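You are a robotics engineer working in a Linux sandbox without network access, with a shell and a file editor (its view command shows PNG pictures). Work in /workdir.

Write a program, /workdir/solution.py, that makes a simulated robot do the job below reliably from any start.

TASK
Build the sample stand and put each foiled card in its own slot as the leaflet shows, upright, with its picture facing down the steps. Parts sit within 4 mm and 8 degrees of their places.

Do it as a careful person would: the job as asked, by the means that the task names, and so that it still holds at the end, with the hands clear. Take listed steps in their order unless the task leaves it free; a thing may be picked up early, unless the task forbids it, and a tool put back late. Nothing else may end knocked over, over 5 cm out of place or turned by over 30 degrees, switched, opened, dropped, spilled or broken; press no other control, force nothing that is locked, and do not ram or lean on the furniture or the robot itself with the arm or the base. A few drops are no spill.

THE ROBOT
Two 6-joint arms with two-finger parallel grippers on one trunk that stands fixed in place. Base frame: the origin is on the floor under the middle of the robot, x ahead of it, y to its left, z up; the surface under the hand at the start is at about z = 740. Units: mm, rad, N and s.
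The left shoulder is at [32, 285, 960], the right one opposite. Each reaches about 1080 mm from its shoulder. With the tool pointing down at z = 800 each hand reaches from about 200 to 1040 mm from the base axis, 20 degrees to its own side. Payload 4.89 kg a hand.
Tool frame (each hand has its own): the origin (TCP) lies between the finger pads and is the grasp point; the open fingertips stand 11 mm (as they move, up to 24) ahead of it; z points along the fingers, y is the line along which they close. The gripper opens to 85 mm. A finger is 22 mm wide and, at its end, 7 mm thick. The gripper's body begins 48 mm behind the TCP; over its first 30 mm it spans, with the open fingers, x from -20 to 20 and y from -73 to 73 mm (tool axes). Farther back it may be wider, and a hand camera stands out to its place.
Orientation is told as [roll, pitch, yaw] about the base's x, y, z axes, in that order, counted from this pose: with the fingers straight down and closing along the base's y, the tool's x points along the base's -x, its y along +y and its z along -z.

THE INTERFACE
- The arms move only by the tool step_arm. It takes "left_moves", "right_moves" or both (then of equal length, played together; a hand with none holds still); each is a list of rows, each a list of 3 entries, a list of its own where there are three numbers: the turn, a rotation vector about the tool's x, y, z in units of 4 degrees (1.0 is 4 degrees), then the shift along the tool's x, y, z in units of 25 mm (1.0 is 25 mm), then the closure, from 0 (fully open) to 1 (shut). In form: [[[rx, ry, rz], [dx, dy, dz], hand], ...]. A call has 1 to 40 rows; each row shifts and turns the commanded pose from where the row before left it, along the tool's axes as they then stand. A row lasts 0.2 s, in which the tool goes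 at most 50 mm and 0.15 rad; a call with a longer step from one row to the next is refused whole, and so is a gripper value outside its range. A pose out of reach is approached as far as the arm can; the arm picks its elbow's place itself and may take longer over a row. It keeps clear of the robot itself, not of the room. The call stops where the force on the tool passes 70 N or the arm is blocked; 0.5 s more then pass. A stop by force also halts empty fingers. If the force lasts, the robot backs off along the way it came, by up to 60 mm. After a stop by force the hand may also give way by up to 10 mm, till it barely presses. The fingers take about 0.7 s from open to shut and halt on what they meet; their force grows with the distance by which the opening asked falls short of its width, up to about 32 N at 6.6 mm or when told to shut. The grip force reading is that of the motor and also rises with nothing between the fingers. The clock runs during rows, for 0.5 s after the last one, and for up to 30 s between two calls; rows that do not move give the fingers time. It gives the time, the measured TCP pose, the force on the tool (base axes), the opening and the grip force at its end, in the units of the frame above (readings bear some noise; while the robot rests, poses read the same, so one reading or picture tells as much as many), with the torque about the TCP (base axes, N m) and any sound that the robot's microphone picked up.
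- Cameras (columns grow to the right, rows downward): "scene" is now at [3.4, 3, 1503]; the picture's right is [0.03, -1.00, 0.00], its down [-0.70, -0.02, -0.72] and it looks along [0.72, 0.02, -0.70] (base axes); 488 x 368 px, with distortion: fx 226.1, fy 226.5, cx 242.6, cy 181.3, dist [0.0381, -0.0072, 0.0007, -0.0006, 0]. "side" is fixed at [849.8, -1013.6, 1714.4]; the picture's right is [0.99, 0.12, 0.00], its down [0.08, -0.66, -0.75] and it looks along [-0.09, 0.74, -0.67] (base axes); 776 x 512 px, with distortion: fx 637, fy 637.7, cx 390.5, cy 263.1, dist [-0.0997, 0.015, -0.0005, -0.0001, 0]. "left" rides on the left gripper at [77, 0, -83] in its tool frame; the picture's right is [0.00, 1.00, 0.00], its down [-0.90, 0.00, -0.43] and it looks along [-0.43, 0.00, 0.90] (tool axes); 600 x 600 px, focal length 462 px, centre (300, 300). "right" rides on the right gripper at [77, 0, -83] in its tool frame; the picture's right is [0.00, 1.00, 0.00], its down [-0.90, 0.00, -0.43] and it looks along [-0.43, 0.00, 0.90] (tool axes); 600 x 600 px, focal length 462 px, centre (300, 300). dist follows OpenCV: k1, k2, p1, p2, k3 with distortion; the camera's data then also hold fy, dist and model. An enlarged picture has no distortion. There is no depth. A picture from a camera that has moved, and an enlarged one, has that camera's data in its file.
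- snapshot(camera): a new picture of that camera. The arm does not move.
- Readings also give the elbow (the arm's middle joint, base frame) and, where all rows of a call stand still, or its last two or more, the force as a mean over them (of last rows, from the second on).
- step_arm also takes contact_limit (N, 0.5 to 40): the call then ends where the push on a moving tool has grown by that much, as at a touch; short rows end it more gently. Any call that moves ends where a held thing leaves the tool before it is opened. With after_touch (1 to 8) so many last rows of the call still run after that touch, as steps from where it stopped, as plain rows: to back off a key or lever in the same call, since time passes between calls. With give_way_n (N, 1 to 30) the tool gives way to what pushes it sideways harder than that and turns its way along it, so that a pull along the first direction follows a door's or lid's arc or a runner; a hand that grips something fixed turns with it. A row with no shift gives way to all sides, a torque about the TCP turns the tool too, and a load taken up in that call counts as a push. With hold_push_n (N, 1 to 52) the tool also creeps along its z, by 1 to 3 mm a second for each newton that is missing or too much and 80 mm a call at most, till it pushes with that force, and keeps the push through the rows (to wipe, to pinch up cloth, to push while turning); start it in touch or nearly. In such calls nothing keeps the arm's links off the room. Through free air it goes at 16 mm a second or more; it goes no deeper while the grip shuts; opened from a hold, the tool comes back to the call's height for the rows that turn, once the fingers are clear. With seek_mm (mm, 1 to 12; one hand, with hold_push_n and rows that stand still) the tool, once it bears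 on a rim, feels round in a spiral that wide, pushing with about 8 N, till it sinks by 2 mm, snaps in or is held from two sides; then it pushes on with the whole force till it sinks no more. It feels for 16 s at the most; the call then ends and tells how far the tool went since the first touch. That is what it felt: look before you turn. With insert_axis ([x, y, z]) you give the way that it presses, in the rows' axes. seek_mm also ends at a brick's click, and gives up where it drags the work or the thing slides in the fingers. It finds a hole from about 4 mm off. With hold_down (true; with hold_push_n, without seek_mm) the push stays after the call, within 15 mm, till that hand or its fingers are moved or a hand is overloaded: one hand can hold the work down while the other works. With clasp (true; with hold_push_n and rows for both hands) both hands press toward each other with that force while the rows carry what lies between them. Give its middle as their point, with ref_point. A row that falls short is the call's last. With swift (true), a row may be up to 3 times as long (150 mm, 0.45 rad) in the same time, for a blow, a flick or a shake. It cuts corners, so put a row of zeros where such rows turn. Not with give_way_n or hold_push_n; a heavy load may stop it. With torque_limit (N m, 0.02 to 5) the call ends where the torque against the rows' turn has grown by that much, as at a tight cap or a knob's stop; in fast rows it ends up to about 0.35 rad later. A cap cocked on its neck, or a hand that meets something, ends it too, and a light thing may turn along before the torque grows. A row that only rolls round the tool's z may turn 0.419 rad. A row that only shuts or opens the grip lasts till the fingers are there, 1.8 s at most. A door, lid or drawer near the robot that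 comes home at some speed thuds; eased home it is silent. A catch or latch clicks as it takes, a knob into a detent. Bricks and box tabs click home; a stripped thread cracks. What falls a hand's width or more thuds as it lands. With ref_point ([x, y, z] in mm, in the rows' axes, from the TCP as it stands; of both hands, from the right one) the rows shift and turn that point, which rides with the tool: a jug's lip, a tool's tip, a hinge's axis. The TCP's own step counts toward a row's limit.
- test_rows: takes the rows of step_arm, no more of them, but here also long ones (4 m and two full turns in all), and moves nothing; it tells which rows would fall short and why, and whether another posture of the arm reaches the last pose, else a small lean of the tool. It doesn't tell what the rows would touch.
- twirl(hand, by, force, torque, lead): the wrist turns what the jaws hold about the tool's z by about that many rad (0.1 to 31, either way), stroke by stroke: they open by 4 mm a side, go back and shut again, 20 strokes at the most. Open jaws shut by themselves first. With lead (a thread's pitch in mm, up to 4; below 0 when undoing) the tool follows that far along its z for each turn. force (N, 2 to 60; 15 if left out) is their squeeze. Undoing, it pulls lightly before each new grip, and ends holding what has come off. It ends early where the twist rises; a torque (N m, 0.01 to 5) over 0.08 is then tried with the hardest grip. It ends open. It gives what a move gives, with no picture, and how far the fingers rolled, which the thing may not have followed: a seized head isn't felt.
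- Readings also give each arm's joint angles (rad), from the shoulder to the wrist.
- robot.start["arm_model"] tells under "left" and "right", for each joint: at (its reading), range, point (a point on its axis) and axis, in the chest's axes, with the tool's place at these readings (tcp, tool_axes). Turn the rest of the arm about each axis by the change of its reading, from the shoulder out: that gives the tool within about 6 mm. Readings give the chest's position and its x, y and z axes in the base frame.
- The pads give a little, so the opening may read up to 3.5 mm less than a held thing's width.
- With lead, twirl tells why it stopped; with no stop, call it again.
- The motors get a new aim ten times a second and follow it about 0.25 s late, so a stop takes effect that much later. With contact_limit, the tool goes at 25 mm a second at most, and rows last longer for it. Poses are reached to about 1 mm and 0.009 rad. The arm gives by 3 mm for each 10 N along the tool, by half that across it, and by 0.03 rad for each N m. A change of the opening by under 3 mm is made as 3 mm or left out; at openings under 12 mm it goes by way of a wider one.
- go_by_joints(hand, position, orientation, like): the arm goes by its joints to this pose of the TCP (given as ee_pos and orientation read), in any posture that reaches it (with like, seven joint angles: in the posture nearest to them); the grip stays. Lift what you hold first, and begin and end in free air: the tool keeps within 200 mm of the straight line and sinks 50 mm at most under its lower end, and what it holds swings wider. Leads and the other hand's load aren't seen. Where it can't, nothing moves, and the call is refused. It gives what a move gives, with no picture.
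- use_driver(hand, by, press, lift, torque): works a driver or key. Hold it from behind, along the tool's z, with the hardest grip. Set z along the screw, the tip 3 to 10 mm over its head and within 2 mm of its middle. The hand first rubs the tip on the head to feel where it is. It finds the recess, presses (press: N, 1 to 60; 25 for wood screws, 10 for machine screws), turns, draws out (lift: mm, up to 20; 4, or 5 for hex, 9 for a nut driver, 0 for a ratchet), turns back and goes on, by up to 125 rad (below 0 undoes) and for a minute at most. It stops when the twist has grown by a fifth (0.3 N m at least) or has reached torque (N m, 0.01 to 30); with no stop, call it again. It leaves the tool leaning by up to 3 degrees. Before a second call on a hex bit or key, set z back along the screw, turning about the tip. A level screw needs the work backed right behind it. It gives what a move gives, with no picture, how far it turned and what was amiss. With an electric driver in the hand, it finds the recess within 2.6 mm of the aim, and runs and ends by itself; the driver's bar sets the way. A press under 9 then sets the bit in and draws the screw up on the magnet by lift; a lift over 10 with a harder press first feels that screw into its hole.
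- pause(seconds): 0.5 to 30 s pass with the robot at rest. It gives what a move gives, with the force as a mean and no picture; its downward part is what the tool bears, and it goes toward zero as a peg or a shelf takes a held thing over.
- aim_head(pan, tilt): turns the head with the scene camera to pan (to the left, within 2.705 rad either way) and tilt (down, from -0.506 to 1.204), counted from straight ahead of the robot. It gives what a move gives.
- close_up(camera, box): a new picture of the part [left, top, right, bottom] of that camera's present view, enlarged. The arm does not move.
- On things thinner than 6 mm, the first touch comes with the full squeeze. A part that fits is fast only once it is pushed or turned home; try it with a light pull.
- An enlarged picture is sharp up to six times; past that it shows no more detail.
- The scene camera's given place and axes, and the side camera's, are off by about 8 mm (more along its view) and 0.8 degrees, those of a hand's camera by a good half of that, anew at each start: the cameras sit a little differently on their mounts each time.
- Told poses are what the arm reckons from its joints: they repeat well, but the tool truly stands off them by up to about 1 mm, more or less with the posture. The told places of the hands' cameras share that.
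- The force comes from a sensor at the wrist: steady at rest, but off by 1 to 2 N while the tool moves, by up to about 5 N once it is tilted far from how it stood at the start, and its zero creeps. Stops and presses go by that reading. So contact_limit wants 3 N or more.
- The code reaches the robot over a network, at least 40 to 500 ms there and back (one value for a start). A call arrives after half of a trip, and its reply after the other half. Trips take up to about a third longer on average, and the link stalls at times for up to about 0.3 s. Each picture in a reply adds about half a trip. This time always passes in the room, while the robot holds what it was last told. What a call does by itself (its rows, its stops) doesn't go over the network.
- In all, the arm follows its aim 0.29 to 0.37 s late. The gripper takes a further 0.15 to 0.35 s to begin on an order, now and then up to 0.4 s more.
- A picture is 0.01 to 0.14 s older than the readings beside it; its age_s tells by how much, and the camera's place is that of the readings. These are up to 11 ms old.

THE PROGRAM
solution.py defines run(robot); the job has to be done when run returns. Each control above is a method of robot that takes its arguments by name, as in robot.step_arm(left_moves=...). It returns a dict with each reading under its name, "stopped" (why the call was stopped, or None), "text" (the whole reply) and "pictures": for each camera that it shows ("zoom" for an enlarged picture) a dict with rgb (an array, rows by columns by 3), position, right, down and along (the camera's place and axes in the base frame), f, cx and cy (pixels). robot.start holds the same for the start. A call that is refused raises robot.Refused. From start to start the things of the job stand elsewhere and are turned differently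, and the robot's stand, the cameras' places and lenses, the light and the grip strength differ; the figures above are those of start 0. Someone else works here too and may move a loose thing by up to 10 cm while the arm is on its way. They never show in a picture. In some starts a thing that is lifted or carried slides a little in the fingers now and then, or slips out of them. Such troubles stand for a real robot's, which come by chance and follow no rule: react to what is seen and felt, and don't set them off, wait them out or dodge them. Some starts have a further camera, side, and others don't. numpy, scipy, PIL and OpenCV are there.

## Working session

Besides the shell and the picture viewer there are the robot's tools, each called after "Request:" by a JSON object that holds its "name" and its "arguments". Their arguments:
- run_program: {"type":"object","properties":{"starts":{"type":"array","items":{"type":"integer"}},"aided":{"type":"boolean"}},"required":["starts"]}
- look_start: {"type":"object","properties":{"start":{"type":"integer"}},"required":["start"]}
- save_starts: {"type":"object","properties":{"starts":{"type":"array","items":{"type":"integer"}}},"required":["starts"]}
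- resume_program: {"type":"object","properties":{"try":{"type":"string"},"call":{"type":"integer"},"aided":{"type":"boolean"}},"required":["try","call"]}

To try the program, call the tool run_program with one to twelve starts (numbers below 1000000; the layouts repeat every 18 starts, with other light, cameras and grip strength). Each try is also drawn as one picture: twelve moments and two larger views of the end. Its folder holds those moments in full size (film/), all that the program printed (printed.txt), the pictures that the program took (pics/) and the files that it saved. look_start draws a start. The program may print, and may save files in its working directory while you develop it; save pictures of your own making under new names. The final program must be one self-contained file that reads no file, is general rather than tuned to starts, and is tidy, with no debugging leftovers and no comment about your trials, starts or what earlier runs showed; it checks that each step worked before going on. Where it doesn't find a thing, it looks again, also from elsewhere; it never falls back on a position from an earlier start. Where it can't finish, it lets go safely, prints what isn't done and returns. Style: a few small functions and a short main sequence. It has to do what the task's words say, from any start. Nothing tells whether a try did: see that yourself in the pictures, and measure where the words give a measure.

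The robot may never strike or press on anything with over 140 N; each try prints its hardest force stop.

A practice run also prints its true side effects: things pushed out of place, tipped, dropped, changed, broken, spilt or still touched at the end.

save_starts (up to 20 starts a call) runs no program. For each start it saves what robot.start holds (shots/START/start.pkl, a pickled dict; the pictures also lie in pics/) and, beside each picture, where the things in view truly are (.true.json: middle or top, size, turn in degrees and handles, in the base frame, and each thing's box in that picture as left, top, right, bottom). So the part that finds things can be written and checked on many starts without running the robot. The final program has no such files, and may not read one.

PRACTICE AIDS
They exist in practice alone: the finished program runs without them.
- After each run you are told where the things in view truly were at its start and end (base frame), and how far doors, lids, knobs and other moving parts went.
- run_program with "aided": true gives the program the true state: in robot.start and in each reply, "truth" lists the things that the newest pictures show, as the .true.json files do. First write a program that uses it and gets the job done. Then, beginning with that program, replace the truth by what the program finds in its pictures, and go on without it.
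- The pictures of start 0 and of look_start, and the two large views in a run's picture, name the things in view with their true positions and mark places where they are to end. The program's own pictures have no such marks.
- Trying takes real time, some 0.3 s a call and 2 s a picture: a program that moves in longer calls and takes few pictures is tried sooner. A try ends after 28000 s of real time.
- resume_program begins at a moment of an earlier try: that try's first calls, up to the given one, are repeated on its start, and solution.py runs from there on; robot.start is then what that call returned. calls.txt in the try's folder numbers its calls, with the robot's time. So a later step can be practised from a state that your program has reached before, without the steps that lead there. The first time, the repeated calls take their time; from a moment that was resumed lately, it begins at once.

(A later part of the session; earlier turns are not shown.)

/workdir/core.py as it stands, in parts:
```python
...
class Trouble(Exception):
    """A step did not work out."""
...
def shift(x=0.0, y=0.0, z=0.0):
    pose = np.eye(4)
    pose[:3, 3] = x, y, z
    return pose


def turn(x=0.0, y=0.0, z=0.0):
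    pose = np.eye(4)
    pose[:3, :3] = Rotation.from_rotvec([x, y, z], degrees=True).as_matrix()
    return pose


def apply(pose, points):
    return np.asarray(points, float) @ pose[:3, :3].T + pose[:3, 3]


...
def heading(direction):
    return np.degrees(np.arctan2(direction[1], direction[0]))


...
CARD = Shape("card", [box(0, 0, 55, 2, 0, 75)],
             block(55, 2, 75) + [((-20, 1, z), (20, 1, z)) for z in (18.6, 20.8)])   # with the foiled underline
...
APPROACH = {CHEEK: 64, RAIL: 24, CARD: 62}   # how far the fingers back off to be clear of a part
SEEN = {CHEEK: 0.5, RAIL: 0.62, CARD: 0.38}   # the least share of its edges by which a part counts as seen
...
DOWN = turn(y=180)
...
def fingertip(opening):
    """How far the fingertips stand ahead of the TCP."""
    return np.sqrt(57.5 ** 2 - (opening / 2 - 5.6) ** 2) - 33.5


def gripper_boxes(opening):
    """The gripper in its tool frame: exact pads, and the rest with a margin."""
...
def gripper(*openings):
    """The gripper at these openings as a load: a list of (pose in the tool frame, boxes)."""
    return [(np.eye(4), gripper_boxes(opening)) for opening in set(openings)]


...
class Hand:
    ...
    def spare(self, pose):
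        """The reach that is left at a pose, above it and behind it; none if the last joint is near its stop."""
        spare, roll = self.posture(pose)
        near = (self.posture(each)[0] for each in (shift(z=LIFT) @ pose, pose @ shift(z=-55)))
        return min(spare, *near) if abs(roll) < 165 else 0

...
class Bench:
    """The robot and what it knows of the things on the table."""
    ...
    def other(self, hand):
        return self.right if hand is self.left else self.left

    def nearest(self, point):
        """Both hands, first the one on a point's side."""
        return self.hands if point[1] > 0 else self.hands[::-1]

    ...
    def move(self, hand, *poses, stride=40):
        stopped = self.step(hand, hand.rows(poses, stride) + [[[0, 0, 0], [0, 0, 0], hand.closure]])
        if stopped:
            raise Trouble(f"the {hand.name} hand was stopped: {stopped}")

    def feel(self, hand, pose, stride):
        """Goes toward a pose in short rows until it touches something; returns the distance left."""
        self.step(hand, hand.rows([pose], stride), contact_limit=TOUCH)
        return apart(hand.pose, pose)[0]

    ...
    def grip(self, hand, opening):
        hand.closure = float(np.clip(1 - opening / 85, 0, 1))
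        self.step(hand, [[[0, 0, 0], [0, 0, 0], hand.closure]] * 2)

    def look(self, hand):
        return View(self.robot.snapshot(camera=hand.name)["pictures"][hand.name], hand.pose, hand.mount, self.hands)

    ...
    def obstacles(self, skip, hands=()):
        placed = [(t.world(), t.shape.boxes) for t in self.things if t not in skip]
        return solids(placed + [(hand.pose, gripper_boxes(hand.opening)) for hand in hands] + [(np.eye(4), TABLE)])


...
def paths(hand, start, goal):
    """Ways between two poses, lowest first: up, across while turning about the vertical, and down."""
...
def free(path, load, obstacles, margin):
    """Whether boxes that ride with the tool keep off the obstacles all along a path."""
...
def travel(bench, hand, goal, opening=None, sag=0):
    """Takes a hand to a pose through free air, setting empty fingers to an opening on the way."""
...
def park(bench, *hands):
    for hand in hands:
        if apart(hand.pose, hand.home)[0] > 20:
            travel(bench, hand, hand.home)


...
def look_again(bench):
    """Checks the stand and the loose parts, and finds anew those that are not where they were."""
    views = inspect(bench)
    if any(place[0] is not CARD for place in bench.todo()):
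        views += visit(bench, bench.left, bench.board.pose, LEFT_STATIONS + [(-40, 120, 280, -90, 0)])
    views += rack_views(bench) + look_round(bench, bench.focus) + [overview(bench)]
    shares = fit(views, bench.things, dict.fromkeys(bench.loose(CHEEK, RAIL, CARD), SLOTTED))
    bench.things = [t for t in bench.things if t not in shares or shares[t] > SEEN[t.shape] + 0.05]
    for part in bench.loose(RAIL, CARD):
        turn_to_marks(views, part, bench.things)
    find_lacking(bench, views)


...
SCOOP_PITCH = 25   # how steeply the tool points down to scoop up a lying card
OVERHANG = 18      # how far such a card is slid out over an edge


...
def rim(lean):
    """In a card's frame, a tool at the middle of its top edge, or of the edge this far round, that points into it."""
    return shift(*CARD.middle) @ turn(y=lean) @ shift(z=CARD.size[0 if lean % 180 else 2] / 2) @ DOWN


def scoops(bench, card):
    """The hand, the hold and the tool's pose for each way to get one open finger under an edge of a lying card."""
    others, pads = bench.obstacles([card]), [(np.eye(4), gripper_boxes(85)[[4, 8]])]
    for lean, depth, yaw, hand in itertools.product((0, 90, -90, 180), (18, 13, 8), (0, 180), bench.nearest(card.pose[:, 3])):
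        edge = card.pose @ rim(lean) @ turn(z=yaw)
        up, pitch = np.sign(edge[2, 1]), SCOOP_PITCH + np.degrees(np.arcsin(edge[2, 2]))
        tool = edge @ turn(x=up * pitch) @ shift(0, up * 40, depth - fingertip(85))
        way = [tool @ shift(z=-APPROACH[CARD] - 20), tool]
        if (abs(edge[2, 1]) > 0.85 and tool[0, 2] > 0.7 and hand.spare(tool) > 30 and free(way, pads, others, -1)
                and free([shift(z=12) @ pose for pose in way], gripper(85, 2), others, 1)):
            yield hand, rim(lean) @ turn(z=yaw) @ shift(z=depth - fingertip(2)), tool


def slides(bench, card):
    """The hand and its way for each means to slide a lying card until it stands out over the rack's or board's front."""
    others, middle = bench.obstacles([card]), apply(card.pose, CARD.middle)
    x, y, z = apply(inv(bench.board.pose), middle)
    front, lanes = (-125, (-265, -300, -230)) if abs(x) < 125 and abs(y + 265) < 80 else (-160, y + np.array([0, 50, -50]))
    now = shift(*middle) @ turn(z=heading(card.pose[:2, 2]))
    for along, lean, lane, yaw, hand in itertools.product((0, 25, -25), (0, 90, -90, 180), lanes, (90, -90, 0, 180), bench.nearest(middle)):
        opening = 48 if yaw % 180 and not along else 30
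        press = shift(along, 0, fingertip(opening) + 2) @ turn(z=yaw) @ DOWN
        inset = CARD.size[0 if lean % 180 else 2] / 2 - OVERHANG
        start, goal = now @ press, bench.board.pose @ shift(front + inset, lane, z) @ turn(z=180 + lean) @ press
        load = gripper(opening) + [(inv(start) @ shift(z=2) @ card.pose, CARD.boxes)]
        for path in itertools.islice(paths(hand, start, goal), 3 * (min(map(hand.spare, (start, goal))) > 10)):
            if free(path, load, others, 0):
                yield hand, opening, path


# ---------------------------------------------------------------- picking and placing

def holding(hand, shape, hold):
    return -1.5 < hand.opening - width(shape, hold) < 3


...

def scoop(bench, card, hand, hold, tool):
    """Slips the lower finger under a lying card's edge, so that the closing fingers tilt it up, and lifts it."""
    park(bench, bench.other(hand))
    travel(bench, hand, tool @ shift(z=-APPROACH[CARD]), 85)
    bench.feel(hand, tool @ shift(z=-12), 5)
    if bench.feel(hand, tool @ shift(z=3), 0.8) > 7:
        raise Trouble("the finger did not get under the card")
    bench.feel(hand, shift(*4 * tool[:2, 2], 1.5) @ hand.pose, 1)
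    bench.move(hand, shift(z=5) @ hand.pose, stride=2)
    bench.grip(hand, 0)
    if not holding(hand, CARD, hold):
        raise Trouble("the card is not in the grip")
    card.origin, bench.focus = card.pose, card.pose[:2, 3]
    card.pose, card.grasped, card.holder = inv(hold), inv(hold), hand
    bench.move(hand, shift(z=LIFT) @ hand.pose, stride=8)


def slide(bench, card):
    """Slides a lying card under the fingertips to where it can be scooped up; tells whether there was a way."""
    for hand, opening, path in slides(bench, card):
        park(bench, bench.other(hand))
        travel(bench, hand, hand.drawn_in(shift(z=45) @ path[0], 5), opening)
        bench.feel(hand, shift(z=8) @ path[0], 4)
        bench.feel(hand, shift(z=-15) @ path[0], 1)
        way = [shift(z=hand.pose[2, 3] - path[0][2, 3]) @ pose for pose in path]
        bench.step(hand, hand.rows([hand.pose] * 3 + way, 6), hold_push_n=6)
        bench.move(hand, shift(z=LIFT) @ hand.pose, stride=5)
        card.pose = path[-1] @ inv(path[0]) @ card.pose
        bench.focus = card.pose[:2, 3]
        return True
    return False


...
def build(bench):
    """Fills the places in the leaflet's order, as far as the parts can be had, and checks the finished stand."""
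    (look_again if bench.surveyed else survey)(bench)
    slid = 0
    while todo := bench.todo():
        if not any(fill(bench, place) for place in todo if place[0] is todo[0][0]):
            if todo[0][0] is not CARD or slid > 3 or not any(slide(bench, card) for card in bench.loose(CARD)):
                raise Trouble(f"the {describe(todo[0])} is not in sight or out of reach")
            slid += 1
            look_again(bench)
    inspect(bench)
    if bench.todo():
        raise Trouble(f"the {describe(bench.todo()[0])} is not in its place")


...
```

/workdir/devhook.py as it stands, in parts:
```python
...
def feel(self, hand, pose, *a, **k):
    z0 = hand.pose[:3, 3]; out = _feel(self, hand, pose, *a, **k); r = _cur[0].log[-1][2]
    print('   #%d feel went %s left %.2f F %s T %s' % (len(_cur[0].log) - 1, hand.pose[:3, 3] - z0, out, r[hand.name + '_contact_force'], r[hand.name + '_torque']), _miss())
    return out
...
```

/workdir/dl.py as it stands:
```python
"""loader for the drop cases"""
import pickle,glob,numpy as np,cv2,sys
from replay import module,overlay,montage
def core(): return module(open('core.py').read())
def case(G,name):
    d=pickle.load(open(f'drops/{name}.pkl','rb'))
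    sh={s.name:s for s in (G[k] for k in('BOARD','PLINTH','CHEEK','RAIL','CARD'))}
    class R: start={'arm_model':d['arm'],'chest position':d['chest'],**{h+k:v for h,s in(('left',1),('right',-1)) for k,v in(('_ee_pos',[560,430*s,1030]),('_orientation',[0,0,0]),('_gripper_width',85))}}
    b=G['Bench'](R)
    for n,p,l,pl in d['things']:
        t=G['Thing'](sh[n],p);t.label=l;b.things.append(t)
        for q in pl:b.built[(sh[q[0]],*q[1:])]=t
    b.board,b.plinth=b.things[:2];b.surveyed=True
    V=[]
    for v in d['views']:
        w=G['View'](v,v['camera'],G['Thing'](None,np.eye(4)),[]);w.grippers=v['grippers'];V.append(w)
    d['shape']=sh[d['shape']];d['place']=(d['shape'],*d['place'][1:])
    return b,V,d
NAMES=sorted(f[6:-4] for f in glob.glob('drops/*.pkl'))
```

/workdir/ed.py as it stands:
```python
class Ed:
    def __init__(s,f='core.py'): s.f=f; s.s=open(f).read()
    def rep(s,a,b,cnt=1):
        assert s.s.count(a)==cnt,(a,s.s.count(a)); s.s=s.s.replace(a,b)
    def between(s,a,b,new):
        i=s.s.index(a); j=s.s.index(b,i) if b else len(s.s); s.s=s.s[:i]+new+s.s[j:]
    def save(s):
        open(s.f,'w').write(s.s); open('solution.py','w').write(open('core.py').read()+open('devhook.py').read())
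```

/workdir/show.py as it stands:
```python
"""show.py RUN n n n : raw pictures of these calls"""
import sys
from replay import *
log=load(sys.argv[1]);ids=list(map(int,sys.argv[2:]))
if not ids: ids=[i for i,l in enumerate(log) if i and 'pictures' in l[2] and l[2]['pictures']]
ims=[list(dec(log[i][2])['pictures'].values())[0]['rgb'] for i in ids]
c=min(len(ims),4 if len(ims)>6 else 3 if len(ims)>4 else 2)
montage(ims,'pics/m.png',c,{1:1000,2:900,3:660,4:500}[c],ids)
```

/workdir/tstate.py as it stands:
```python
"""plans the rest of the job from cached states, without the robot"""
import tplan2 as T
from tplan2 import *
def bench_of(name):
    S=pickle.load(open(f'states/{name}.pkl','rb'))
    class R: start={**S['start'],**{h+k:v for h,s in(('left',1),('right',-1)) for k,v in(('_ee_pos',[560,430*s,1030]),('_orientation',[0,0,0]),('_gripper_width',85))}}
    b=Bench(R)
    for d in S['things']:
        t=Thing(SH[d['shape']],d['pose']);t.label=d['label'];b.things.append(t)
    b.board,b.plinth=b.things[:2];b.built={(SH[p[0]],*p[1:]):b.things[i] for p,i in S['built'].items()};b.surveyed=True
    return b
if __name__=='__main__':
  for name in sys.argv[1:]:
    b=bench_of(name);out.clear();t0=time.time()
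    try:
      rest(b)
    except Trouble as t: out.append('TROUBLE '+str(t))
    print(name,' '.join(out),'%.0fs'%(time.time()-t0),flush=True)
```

View /workdir/pics/m.png

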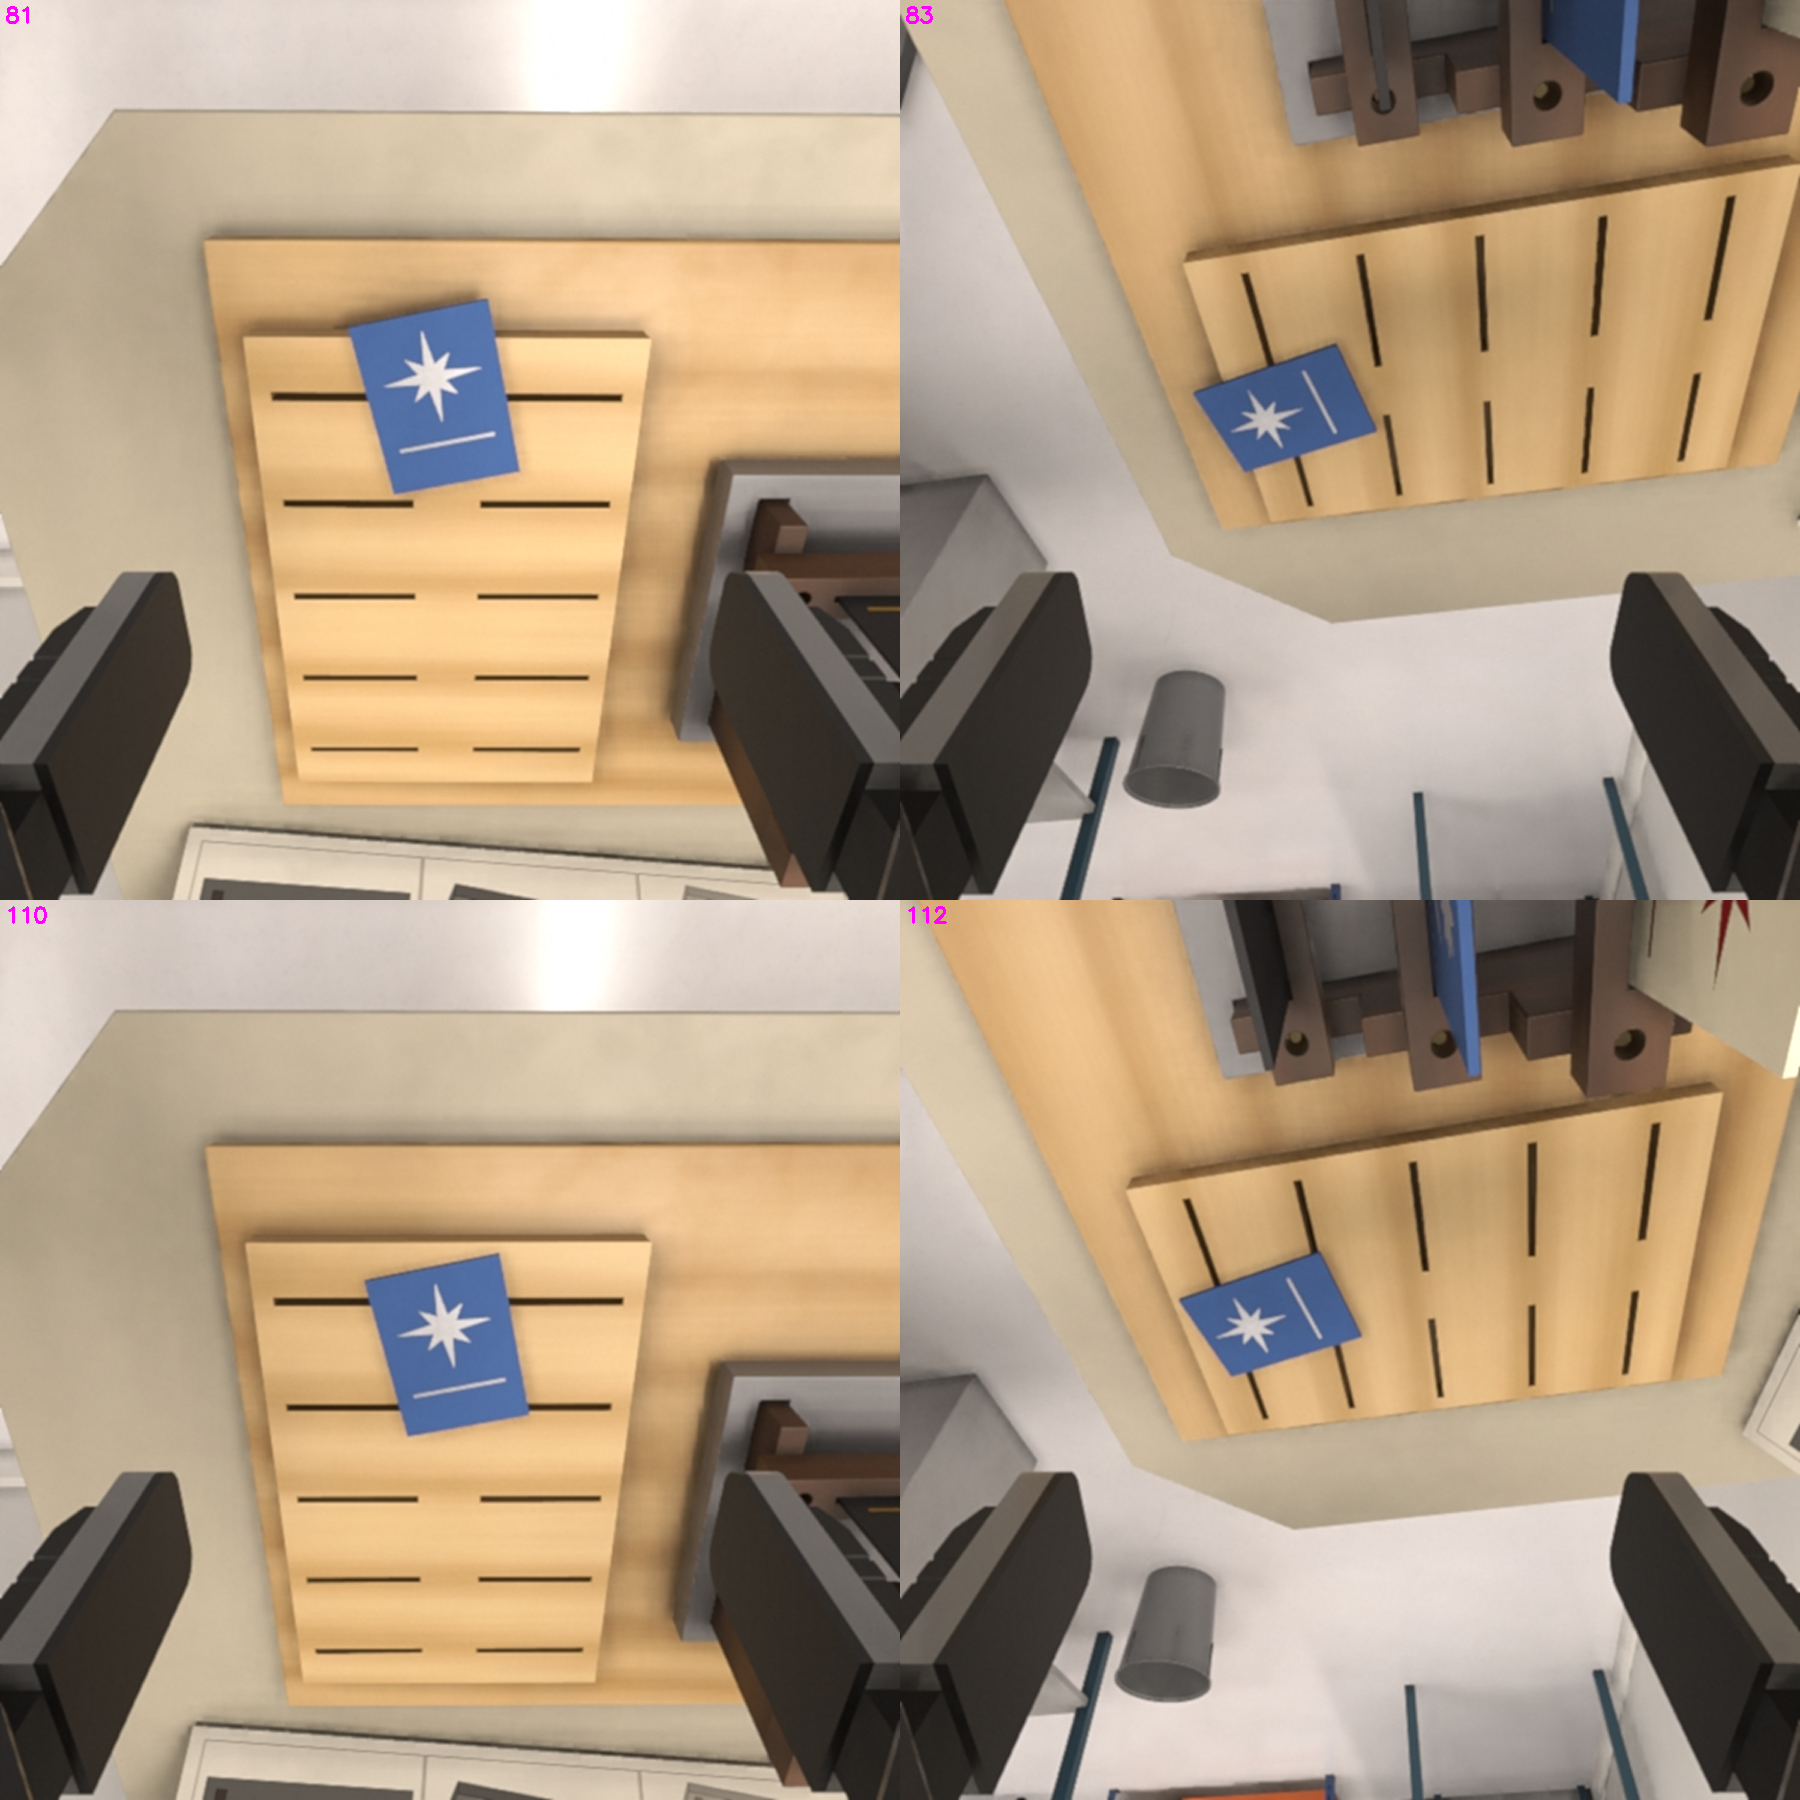

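```bash
cd /workdir && grep "fit(10 views)" runs/025_start3017/printed.txt | cut -c1-100; python3 - <<'EOF'
from ed import Ed
e=Ed()
e.between('def scoops(bench, card):','# ---------------------------------------------------------------- picking and placing','''def scoops(bench, card):
    """The hand, the hold and the tool's pose for each way to get one open finger under an edge of a lying card."""
    others, pads = bench.obstacles([card]), [(np.eye(4), gripper_boxes(85)[[4, 8]])]
    for lean, yaw, hand in itertools.product((0, 90, -90, 180), (0, 180), bench.nearest(card.pose[:, 3])):
        edge = card.pose @ rim(lean) @ turn(z=yaw)
        up, pitch = np.sign(edge[2, 1]), SCOOP_PITCH + np.degrees(np.arcsin(edge[2, 2]))
        tool = edge @ turn(x=up * pitch) @ shift(0, up * 40, -4)
        way = [tool @ shift(z=-APPROACH[CARD] - 20), tool, shift(*8 * tool[:2, 2]) @ tool]
        if (abs(edge[2, 1]) > 0.85 and tool[0, 2] > 0.7 and hand.spare(tool) > 30 and free(way, pads, others, -1)
                and free([shift(z=12) @ pose for pose in way], gripper(85, 2), others, 1)):
            yield hand, rim(lean) @ turn(z=yaw), tool


def slides(bench, card):
    """The hand, its opening and its way for each means to slide a lying card toward the rack's or the board's front."""
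    others, middle = bench.obstacles([card]), apply(card.pose, CARD.middle)
    x, y, z = apply(inv(bench.board.pose), middle)
    front, lanes = (-125, (-265, -300, -230)) if abs(x) < 125 and abs(y + 265) < 80 else (-160, (y, y - 50, y + 50))
    now = shift(*middle) @ turn(z=heading(card.pose[:2, 2]))
    for along, lean, lane, yaw, hand in itertools.product((0, 25, -25), (0, 90, -90, 180), lanes, (90, -90, 0, 180),
                                                          bench.nearest(middle)):
        opening = 48 if yaw % 180 and not along else 30
        press = shift(along, 0, fingertip(opening) + 2) @ turn(z=yaw) @ DOWN
        start, goal = now @ press, bench.board.pose @ shift(front + 11 + abs(along), lane, z) @ turn(z=180 + lean) @ press
        load = gripper(opening) + [(inv(start) @ shift(z=2) @ card.pose, CARD.boxes)]
        for path in itertools.islice(paths(hand, start, goal), 3 * (min(map(hand.spare, (start, goal))) > 10)):
            if free(path, load, others, 0):
                yield hand, opening, path


''')
e.rep('''OVERHANG = 18      # how far such a card is slid out over an edge
''','')
e.between('def scoop(bench, card, hand','    if not holding(hand, CARD, hold)','''def scoop(bench, card, hand, hold, tool):
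    """Slips the lower finger under a lying card's edge, tilts the card up on it, reaches further in and grips."""
    park(bench, bench.other(hand))
    travel(bench, hand, tool @ shift(z=-APPROACH[CARD]), 85)
    bench.feel(hand, tool @ shift(z=-12), 5)
    if bench.feel(hand, tool @ shift(z=4), 0.8) > 8:
        raise Trouble("the finger did not get under the card")
    bench.feel(hand, shift(*4 * tool[:2, 2], 1.5) @ hand.pose, 1)
    bench.move(hand, shift(z=12) @ hand.pose, stride=2)
    bench.grip(hand, 24)
    bench.feel(hand, hand.pose @ shift(z=30), 2)
    bench.grip(hand, 0)
''')
e.rep("hold_push_n=6)","hold_push_n=5)")
e.rep("slid > 3","slid > 9")
e.rep("shares[t] > SEEN[t.shape] + 0.05]","shares[t] > 0.65]")
e.save()
EOF
cat > exp_snap.py <<'EOF'
_scoop2 = scoop
def scoop(bench, part, hand, hold, tool):
    step = Bench.step
    def snap(self, h, rows, **k):
        out = step(self, h, rows, **k)
        if h is hand: self.look(hand); print('   snap', len(_cur[0].log) - 1, hand.pose[:3, 3], hand.opening)
        return out
    Bench.step = snap
    try: _scoop2(bench, part, hand, hold, tool)
    finally: Bench.step = step
EOF
python3 tstate.py 024_start3017_524; python3 tplan2.py 013_1 015_1 016_1; python3 mkstate.py 024_start3017:524 exp_snap.py
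```

```text
   #20 fit(10 views) card 0.91 d=0.04 0.36 -0.12 -0.19 0.05 0.44
   #44 fit(10 views) card 0.13 d=0.95 3.08 0.25 -0.85 -0.12 0.27
   #68 fit(10 views) card 0.13 d=0.08 -0.52 0.61 0.29 0.02 -0.13
   #92 fit(10 views) card 0.22 d=0.27 1.11 -3.33 -0.52 0.92 0.77
   #121 fit(10 views) card 0.55 d=0.10 0.63 -1.28 0.82 -0.02 -0.02
   #149 fit(10 views) card 0.60 d=-0.12 -0.27 0.32 -0.16 0.07 0.16
   #177 fit(10 views) card 0.58 d=-0.18 0.11 0.42 -0.04 0.03 0.05
024_start3017_524 SLIDEr op48 turn-90 to [-114. -265.   26.] up [-1.  0. -0.] SCOOPr(0,0,51 d0.0,0.0,-1.0)[ 0.91 -0.   -0.42][ 0.  1. -0.] TROUBLE the card cannot be turned upright 6s
013_1 ca:r(0,0,58 d0.0,0.0,-1.0)tilt0 | ca:r | ca:r | ca:r | ca:r | ca:r | ca:r | ca:r | SLIDEr op30 turn3 to [-149.  -69.   28.] up [-0.93  0.   -0.37] SCOOPr(0,0,51 d0.0,0.0,-1.0)[ 0.91 -0.   -0.42][-0. -1.  0.] HOl(-0,0,28 d-0.9,0.0,-0.5) HOr(0,0,58 d0.0,0.0,-1.0) | 4s
015_1 SCOOPr(-0,0,24 d-0.0,0.0,1.0)[ 0.91  0.03 -0.42][-0.04  1.   -0.01] HOl(-18,0,18 d1.0,0.0,-0.3) HOr(0,0,19 d0.0,0.0,-1.0) | ca:r | ca:r | ca:r | LEFT ['cream wreath card of step 2'] 2s
016_1 ca:r(0,0,35 d0.7,0.0,-0.7)tilt45 | ca:r | SLIDEr op48 turn-180 to [-114. -265.   26.] up [-1.  0.  0.] SCOOPr(0,0,51 d0.0,0.0,-1.0)[ 0.91 -0.   -0.42][-0.  1. -0.] HOl(18,0,43 d-1.0,0.0,-0.3) HOr(0,0,23 d0.4,0.0,-0.9) | 1s
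524 t 1032.2 built 13 held []
```

Request:
{"name": "resume_program", "arguments": {"try": "024_start3017", "call": 524}}

```text
start 3017: the program ran to its end; ended at 1252 s after 96 calls; force stops 0; side effects: none; picture: runs/026_start3017/film.png
truly, at the start (base frame, mm): stepped cheek middle [720.0, 355.0, 798.0], turned -90.0 degrees; stepped cheek middle [886.0, 355.0, 798.0], turned -90.0 degrees; card rail middle [803.0, 290.0, 761.0], turned 0.0 degrees; flower sample middle [753.0, -283.0, 789.0], turned -90.0 degrees; star sample middle [853.0, -197.0, 789.0], turned -90.0 degrees; wreath sample middle [703.0, -197.0, 789.0], turned -90.0 degrees; card rail middle [749.0, 196.0, 761.0], turned 17.0 degrees; star sample middle [803.0, -283.0, 789.0], turned -90.0 degrees; wreath sample middle [903.0, -197.0, 789.0], turned -90.0 degrees; flower sample middle [703.0, -283.0, 789.0], turned -90.0 degrees; card rail middle [953.0, -37.0, 761.0], turned -94.0 degrees; wreath sample middle [803.0, -197.0, 789.0], turned -90.0 degrees; flower sample middle [753.0, -197.0, 789.0], turned -90.0 degrees; star sample middle [853.0, -283.0, 789.0], turned -90.0 degrees; work board middle [803.0, 25.0, 752.0], turned -90.0 degrees; stand plinth middle [813.0, 5.0, 761.0], turned -90.0 degrees
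truly, at the end (base frame, mm): stepped cheek middle [813.0, -100.0, 806.0], turned -90.0 degrees; stepped cheek middle [813.0, 110.0, 806.0], turned -90.0 degrees; card rail middle [813.0, 5.0, 825.0], turned 90.0 degrees; flower sample middle [771.0, 68.0, 833.0], turned -89.0 degrees; star sample middle [696.0, -245.0, 765.0], turned 100.0 degrees; wreath sample middle [770.0, -60.0, 833.0], turned -90.0 degrees; card rail middle [769.0, 4.0, 799.0], turned -89.0 degrees; star sample middle [813.0, 69.0, 859.0], turned -89.0 degrees; wreath sample middle [815.0, 5.0, 859.0], turned -90.0 degrees; flower sample middle [814.0, -59.0, 859.0], turned -89.0 degrees; card rail middle [857.0, 5.0, 851.0], turned -90.0 degrees; wreath sample middle [859.0, 70.0, 885.0], turned -90.0 degrees; flower sample middle [857.0, 5.0, 885.0], turned -90.0 degrees; star sample middle [857.0, -59.0, 885.0], turned -90.0 degrees; work board middle [803.0, 25.0, 752.0], turned -90.0 degrees; stand plinth middle [813.0, 5.0, 761.0], turned -90.0 degrees
op
    bench.feel(hand, tool @ shift(z=-12), 5)
    ~~~~~~~~~~^^^^^^^^^^^^^^^^^^^^^^^^^^^^^^
  File "solution.py", line 1513, in feel
    print('   #%d feel went %s left %.2f F %s T %s' % (len(_cur[0].log) - 1, hand.pose[:3, 3] - z0, out, r[hand.name + '_contact_force'], r[hand.name + '_torque']), _miss())
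                                                                                                         ~^^^^^^^^^^^^^^^^^^^^^^^^^^^^^^
KeyError: 'right_contact_force'




                                                                                                                                                                                                                                                                                                                                                                                                                                                                                                                                                                                                                                                                                                                                                                                                                                                                                                                                                                                                                                                                                                                                                                                                                                                                                                                                                                                                                                                                                                                                                                                                                                                                                                                                                                                                                                                                                                                                                                                                                                                                                
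cpu 22.4 calls 97
```

```bash
cd /workdir && sed -i "s/r = _cur\[0\].log\[-1\]\[2\]/r = [l[2] for l in _cur[0].log if l[0] == 'step_arm'][-1]/" devhook.py && python3 - <<'EOF'
from ed import Ed
e=Ed()
e.rep("for z in (19, 28, 38, 50, 58)]","for z in (19, 28, 38, 50, 58, 63)]")
e.save()
EOF
grep -v "SEATED\|fit(" runs/026_start3017/printed.txt | cut -c1-210 | head -30; grep -n " step_arm" runs/026_start3017/calls.txt | tail -8; python3 tstate.py 024_start3017_524
```

```text
RESUMED 524 1032.2 1032.2
AGAIN card ('blue', 'star') [ 773.6  -207.2   766.57] normal [-0.02 -0.01  1.  ] up [ 0.   -1.   -0.01]
AGAIN lacking [] built 13
   #22 feel went [ -1.3   0.8 -36.8] left 0.52 F [-0.6, -0.2, 0.0] T [0.02, -0.08, 0.06] 
   #23 STOP stopped in row 14 (right hand): touch
   #23 feel went [  0.1   0.1 -10.5] left 13.00 F [-1.2, -0.4, 0.9] T [0.07, -0.09, 0.07] 
SLID True [ 773.6  -207.2   766.57] [90.3  -1.3   0.06] -> [ 689.06 -240.02  766.57] [ 90.28  -1.32 -90.01] up [-1.  0. -0.]
   #44 search(10 views) card 0.93 d=-0.50 0.69 0.95 1.06 -1.14 -4.15
   #44 search(10 views) card 0.94 d=-0.01 0.09 -0.06 0.08 0.02 -0.03
AGAIN card ('blue', 'star') [ 722.63 -242.95  765.56] normal [-0. -0.  1.] up [-0.72 -0.7  -0.  ]
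AGAIN lacking [] built 13
   #46 feel went [ -0.2   0.8 -37.5] left 0.86 F [-0.4, 0.0, -0.1] T [0.0, -0.05, 0.04] 
   #47 STOP stopped in row 11 (right hand): touch
   #47 feel went [ 0.4 -0.1 -8.6] left 14.10 F [-0.7, -0.4, 0.6] T [0.09, -0.05, 0.04] 
SLID True [ 722.63 -242.95  765.56] [ 90.18  -0.08 -45.83] -> [ 689.06 -240.02  765.56] [ 90.15  -0.1  -90.  ] up [-1.  0. -0.]
   #68 search(10 views) card 0.81 d=0.25 -0.87 -0.80 2.99 -0.42 5.29
   #68 search(10 views) card 0.94 d=-0.02 0.07 -0.01 0.01 0.00 -0.06
AGAIN card ('blue', 'star') [ 704.81 -247.31  765.77] normal [0.01 0.   1.  ] up [-0.89 -0.45  0.01]
AGAIN lacking [] built 13
   #70 feel went [  0.    0.1 -35.5] left 0.80 F [-0.8, -0.3, 0.0] T [0.06, -0.11, 0.04] 
   #71 STOP stopped in row 14 (right hand): touch
   #71 feel went [ 0.4  0.  -9.9] left 13.86 F [-1.0, -0.8, 1.0] T [0.11, -0.11, 0.04] 
SLID True [ 704.81 -247.31  765.77] [ 89.66   0.15 -63.06] -> [ 689.06 -240.02  765.77] [ 89.64   0.13 -90.  ] up [-1.    0.    0.01]
   #92 search(10 views) card 0.90 d=-0.29 1.76 0.16 0.90 0.67 -2.80
   #92 search(10 views) card 0.88 d=-0.01 0.14 0.06 0.10 0.01 -0.01
AGAIN card ('blue', 'star') [ 696.24 -244.98  765.5 ] normal [0.01 0.   1.  ] up [-0.98 -0.17  0.01]
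AGAIN lacking [] built 13
PLAN card ('blue', 'star') SCOOP right tool z [ 0.89  0.16 -0.42] x [-0.17  0.98  0.  ] tips [ 0.  0. 51.] dir [ 0.  0. -1.] spare 433 [ 672.39 -249.2   803.67]
   snap 94 [ 616.7 -259.1  829.5] 85.3
   snap 96 [ 662.1 -251.2  807.8] 85.3
604:604 1217.6 s step_arm
606:606 1221.8 s step_arm
608:608 1226.0 s step_arm
610:610 1230.2 s step_arm
612:612 1234.4 s step_arm
614:614 1237.8 s step_arm
617:617 1249.2 s step_arm
619:619 1252.2 s step_arm
024_start3017_524 SLIDEr op48 turn-90 to [-114. -265.   26.] up [-1.  0. -0.] SCOOPr(0,0,51 d0.0,0.0,-1.0)[ 0.91 -0.   -0.42][ 0.  1. -0.] HOl(-0,0,28 d-0.9,0.0,-0.5) HOr(0,0,63 d0.0,0.0,-1.0) | 3s
```

```bash
cd /workdir && python3 mkstate.py 026_start3017:614 exp_snap.py
```

```text
614 t 1237.8 built 13 held []
```

Request:
{"name": "resume_program", "arguments": {"try": "026_start3017", "call": 614}}

```text
start 3017: the program ran to its end; ended at 1456 s after 109 calls; force stops 0; side effects: none; picture: runs/027_start3017/film.png
truly, at the start (base frame, mm): stepped cheek middle [720.0, 355.0, 798.0], turned -90.0 degrees; stepped cheek middle [886.0, 355.0, 798.0], turned -90.0 degrees; card rail middle [803.0, 290.0, 761.0], turned 0.0 degrees; flower sample middle [753.0, -283.0, 789.0], turned -90.0 degrees; star sample middle [853.0, -197.0, 789.0], turned -90.0 degrees; wreath sample middle [703.0, -197.0, 789.0], turned -90.0 degrees; card rail middle [749.0, 196.0, 761.0], turned 17.0 degrees; star sample middle [803.0, -283.0, 789.0], turned -90.0 degrees; wreath sample middle [903.0, -197.0, 789.0], turned -90.0 degrees; flower sample middle [703.0, -283.0, 789.0], turned -90.0 degrees; card rail middle [953.0, -37.0, 761.0], turned -94.0 degrees; wreath sample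 middle [803.0, -197.0, 789.0], turned -90.0 degrees; flower sample middle [753.0, -197.0, 789.0], turned -90.0 degrees; star sample middle [853.0, -283.0, 789.0], turned -90.0 degrees; work board middle [803.0, 25.0, 752.0], turned -90.0 degrees; stand plinth middle [813.0, 5.0, 761.0], turned -90.0 degrees
truly, at the end (base frame, mm): stepped cheek middle [813.0, -100.0, 806.0], turned -90.0 degrees; stepped cheek middle [813.0, 110.0, 806.0], turned -90.0 degrees; card rail middle [813.0, 5.0, 825.0], turned 90.0 degrees; flower sample middle [771.0, 68.0, 833.0], turned -90.0 degrees; star sample middle [768.0, 5.0, 833.0], turned -89.0 degrees; wreath sample middle [770.0, -60.0, 833.0], turned -90.0 degrees; card rail middle [769.0, 4.0, 799.0], turned -90.0 degrees; star sample middle [813.0, 68.0, 859.0], turned -89.0 degrees; wreath sample middle [815.0, 5.0, 859.0], turned -90.0 degrees; flower sample middle [814.0, -59.0, 859.0], turned -89.0 degrees; card rail middle [857.0, 5.0, 851.0], turned -90.0 degrees; wreath sample middle [859.0, 70.0, 885.0], turned -90.0 degrees; flower sample middle [857.0, 5.0, 885.0], turned -90.0 degrees; star sample middle [857.0, -59.0, 885.0], turned -90.0 degrees; folded blue t-shirt middle [824.0, 525.0, 771.0], turned -89.0 degrees; folded blue t-shirt middle [823.0, 516.0, 750.0], turned -91.0 degrees
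6 859.8 ]
   SEATED black flower card of step 3 True 0.64 mm 1.89 deg [857.58   4.65 885.58]
   SEATED cream star card of step 3 True 0.99 mm 2.65 deg [857.08 -58.76 884.75]
   SEATED blue wreath card of step 3 True 2.12 mm 2.48 deg [858.53  69.57 885.37]
   SEATED blue star card of step 1 True 1.50 mm 1.20 deg [767.5    4.72 833.78]
   SEATED cream wreath card of step 2 True 2.42 mm 1.26 deg [815.03   4.91 861.32]
The stand is built and all nine cards are in their slots.



                                                                                                                                                                                                                                                                                                                                                                                                                                                                                                                                                                                                                                                                                                                                                                                                                                                                                                                                                                                                                                                                                                                                                                                                                                                                                                                                                                                                                                                                                                                                                                                                                                                                                                                                                                                                                                                                                                                                                                                                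                                                                                
cpu 21.1 calls 110
```

```bash
cd /workdir && grep -v "SEATED" runs/027_start3017/printed.txt | cut -c1-200 | head -70; python3 show.py 027_start3017 $(grep "   snap" runs/027_start3017/printed.txt | awk '{print $2}' | sed -n 3,10p)
```

```text
RESUMED 614 1237.8 1237.8
   #4 fit(2 views) plinth 0.85 d=0.07 0.18 0.01 0.01 0.02 0.01 | 0.85 0.94 0.98 0.91 0.97 0.88 0.99 0.96 0.97 0.93 0.98 1.00 0.87 0.94
   #19 fit(10 views) card 0.22 d=2.14 0.56 -2.51 -0.18 0.01 -0.59
   #19 search(10 views) card 0.84 d=0.41 -0.06 -0.57 0.66 0.25 0.54
   #19 search(10 views) card 0.93 d=0.05 0.30 0.14 0.18 0.00 -0.33
AGAIN card ('blue', 'star') [ 695.87 -244.83  766.5 ] normal [0.01 0.   1.  ] up [-0.98 -0.18  0.01]
AGAIN lacking [] built 13
PLAN card ('blue', 'star') SCOOP right tool z [ 0.89  0.16 -0.42] x [-0.18  0.98  0.  ] tips [ 0.  0. 51.] dir [ 0.  0. -1.] spare 434 [ 672.04 -249.12  805.  ]
   snap 21 [ 616.2 -259.5  830.6] 85.3
   snap 23 [ 661.6 -250.9  810.4] 85.3
   #23 feel went [ 45.4   8.6 -20.2] left 0.44 F [-3.0, -2.2, 0.3] T [0.1, -0.04, 0.3] 
   snap 25 [ 676.3 -249.4  803.8] 85.3
   #25 feel went [14.7  1.5 -6.6] left 1.25 F [-2.7, -2.0, 0.1] T [0.1, -0.05, 0.28] 
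   snap 27 [ 679.4 -248.6  804.7] 85.3
   #27 feel went [3.1 0.8 0.9] left 0.78 F [-2.8, -2.3, 0.2] T [0.09, -0.04, 0.3] 
   snap 29 [ 680.4 -248.6  816.5] 85.3
   snap 31 [ 680.4 -248.5  816.5] 24.4
   #31 grip 24 -> 24.4  0.1 N  F [-2.7, -2.1, 0.3]
   snap 33 [ 707.  -242.9  805. ] 24.4
   #33 feel went [ 26.6   5.6 -11.5] left 1.31 F [-2.8, -2.3, 0.4] T [0.11, -0.01, 0.31] 
   snap 35 [ 706.9 -242.9  805. ] 2.3
   #35 grip 0 -> 2.3  33.0 N  F [-2.5, -2.3, 0.3]
   snap 37 [ 707. -243.  839.] 2.3
HANDOVER from tips [ 0.  0. 51.] dir [ 0.  0. -1.] to left tips [-0.  0. 28.] dir [-0.87  0.   -0.5 ]
   #42 search(3 views) card* 0.83 d=-0.51 0.00 0.96 0.00 -0.04 0.00
HANDOVER from tips [-0. -0. 50.] dir [-0. -0. -1.] to left tips [ 0.  0. 29.] dir [ 0.97  0.   -0.26]
   #48 search(3 views) card* 0.75 d=-0.64 -0.00 1.79 -0.00 -0.80 0.00
   #50 feel went [  0.3 -38.3 -49.7] left 0.38 F [0.8, 0.2, 1.5] T [0.06, 0.08, -0.09] 
   #51 grip 0 -> 2.3  32.8 N  F [0.1, 0.2, 1.4]
   #52 grip 14 -> 13.9  0.0 N  F [-1.0, -1.8, 0.5]
HANDOVER from tips [ 0.  0. 29.] dir [ 0.97  0.   -0.26] to right tips [ 0.  0. 63.] dir [ 0.  0. -1.]
   #59 search(3 views) card* 0.76 d=-0.44 0.00 0.49 0.00 0.92 0.00
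   #61 feel went [  0.7  38.6 -49.1] left 1.16 F [-1.4, -1.8, 0.8] T [0.13, -0.09, -0.04] 
   #62 grip 0 -> 2.3  32.4 N  F [-3.2, -2.0, 0.6]
   #63 grip 14 -> 13.9  0.0 N  F [0.5, 0.0, 1.6]
   #68 fit(2 views) rail 0.92 d=-0.89 -0.22 -0.04 -0.15 0.16 -0.22 | cam 0.00 d=0.01 -0.01 -0.11 -0.00 0.05 0.01
   #68 search(2 views) card* 0.81 d=0.64 0.00 0.61 -0.00 0.21 0.00
   #68 fit(2 views) card* 0.80 d=0.01 0.03 0.08 -0.07 0.13 0.01 | rail 0.94 d=-0.13 -0.05 0.04 -0.07 0.06 -0.05 | cam 0.00 d=-0.02 -0.02 -0.08 0.00 0.01 0.00
   #70 feel went [ 0.7 -0.9 -7.4] left 0.69 F [-0.7, -0.5, 0.6] T [0.08, -0.06, 0.04] 
   #72 fit(3 views) rail 0.86 d=-0.03 0.22 -0.19 -0.29 0.02 0.12 | cam 0.00 d=0.02 0.01 -0.06 -0.02 0.05 0.00
   #72 fit(3 views) card* 0.74 d=0.27 0.06 -0.58 0.02 0.21 0.01 | rail 0.86 d=0.08 -0.06 0.08 -0.19 -0.02 -0.00 | cam 0.00 d=-0.03 -0.01 -0.04 0.01 -0.01 0.00
   #73 feel went [ 0.3  0.  -2. ] left 0.30 F [-0.9, -0.6, 0.4] T [0.08, -0.09, 0.05] miss 0.16 | -0.14 -0.04
   #74 feel went [-0.1  0.  -2.4] left 0.41 F [-0.6, -0.6, 0.1] T [0.08, -0.05, 0.05] miss 0.16 | -0.04 0.06
   #75 feel went [ 0.1  0.2 -0.7] left 0.37 F [-0.8, -0.3, 0.1] T [0.05, -0.09, 0.05] miss 0.36 | -0.14 -0.04
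   #76 STOP stopped in row 11 (right hand): touch
   #76 feel went [ 0.   0.5 -4.3] left 1.25 F [-1.0, -1.0, 0.0] T [0.15, -0.12, 0.03] miss 0.86 | -0.14 -0.05
   #77 feel went [ 0.  -0.1 -9.8] left 1.35 F [-0.9, -0.6, 2.6] T [0.06, -0.1, 0.05] miss 0.59 | -0.14 -0.05
   #78 grip 14 -> 13.9  0.0 N  F [-1.0, -0.8, 0.0]
   #81 fit(2 views) card 0.80 d=0.72 0.59 -0.46 -0.12 0.10 0.31 | rail 0.90 d=0.88 0.02 0.37 0.24 -0.02 -0.04 | cam 0.00 d=-0.00 -0.04 -0.13 0.00 0.02 0.01
   #85 fit(2 views) plinth 0.91 d=-0.64 -0.26 -0.16 -0.01 0.05 -0.01 | 0.91 0.94 0.96 0.90 0.96 0.88 0.99 0.96 0.97 0.98 0.97 1.00 0.90 0.95 0.97
Setback: the cream wreath card of step 2 is not in its place.
   #89 fit(2 views) plinth 0.92 d=0.64 0.01 -0.18 0.01 -0.05 -0.02 | 0.92 0.94 0.98 0.93 0.94 0.90 0.98 0.97 0.96 0.93 0.99 0.86 0.94 0.99
   #105 fit(10 views) card 0.88 d=0.04 -1.60 -1.47 1.13 -0.04 -0.06
AGAIN card ('cream', 'wreath') [815.44   4.95 861.01] normal [-1.   -0.01  0.03] up [ 0.03 -0.    1.  ]
AGAIN lacking [] built 13
   #109 fit(2 views) plinth 0.90 d=-0.19 0.02 0.14 0.00 -0.00 0.09 | 0.90 0.93 0.97 0.90 0.97 0.91 0.99 0.96 0.97 0.96 1.00 0.89 0.95 0.99 0.95
The stand is built and all nine cards are in their slots.



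                                                                                                                                                                                                        
cpu 21.1 calls 110
```

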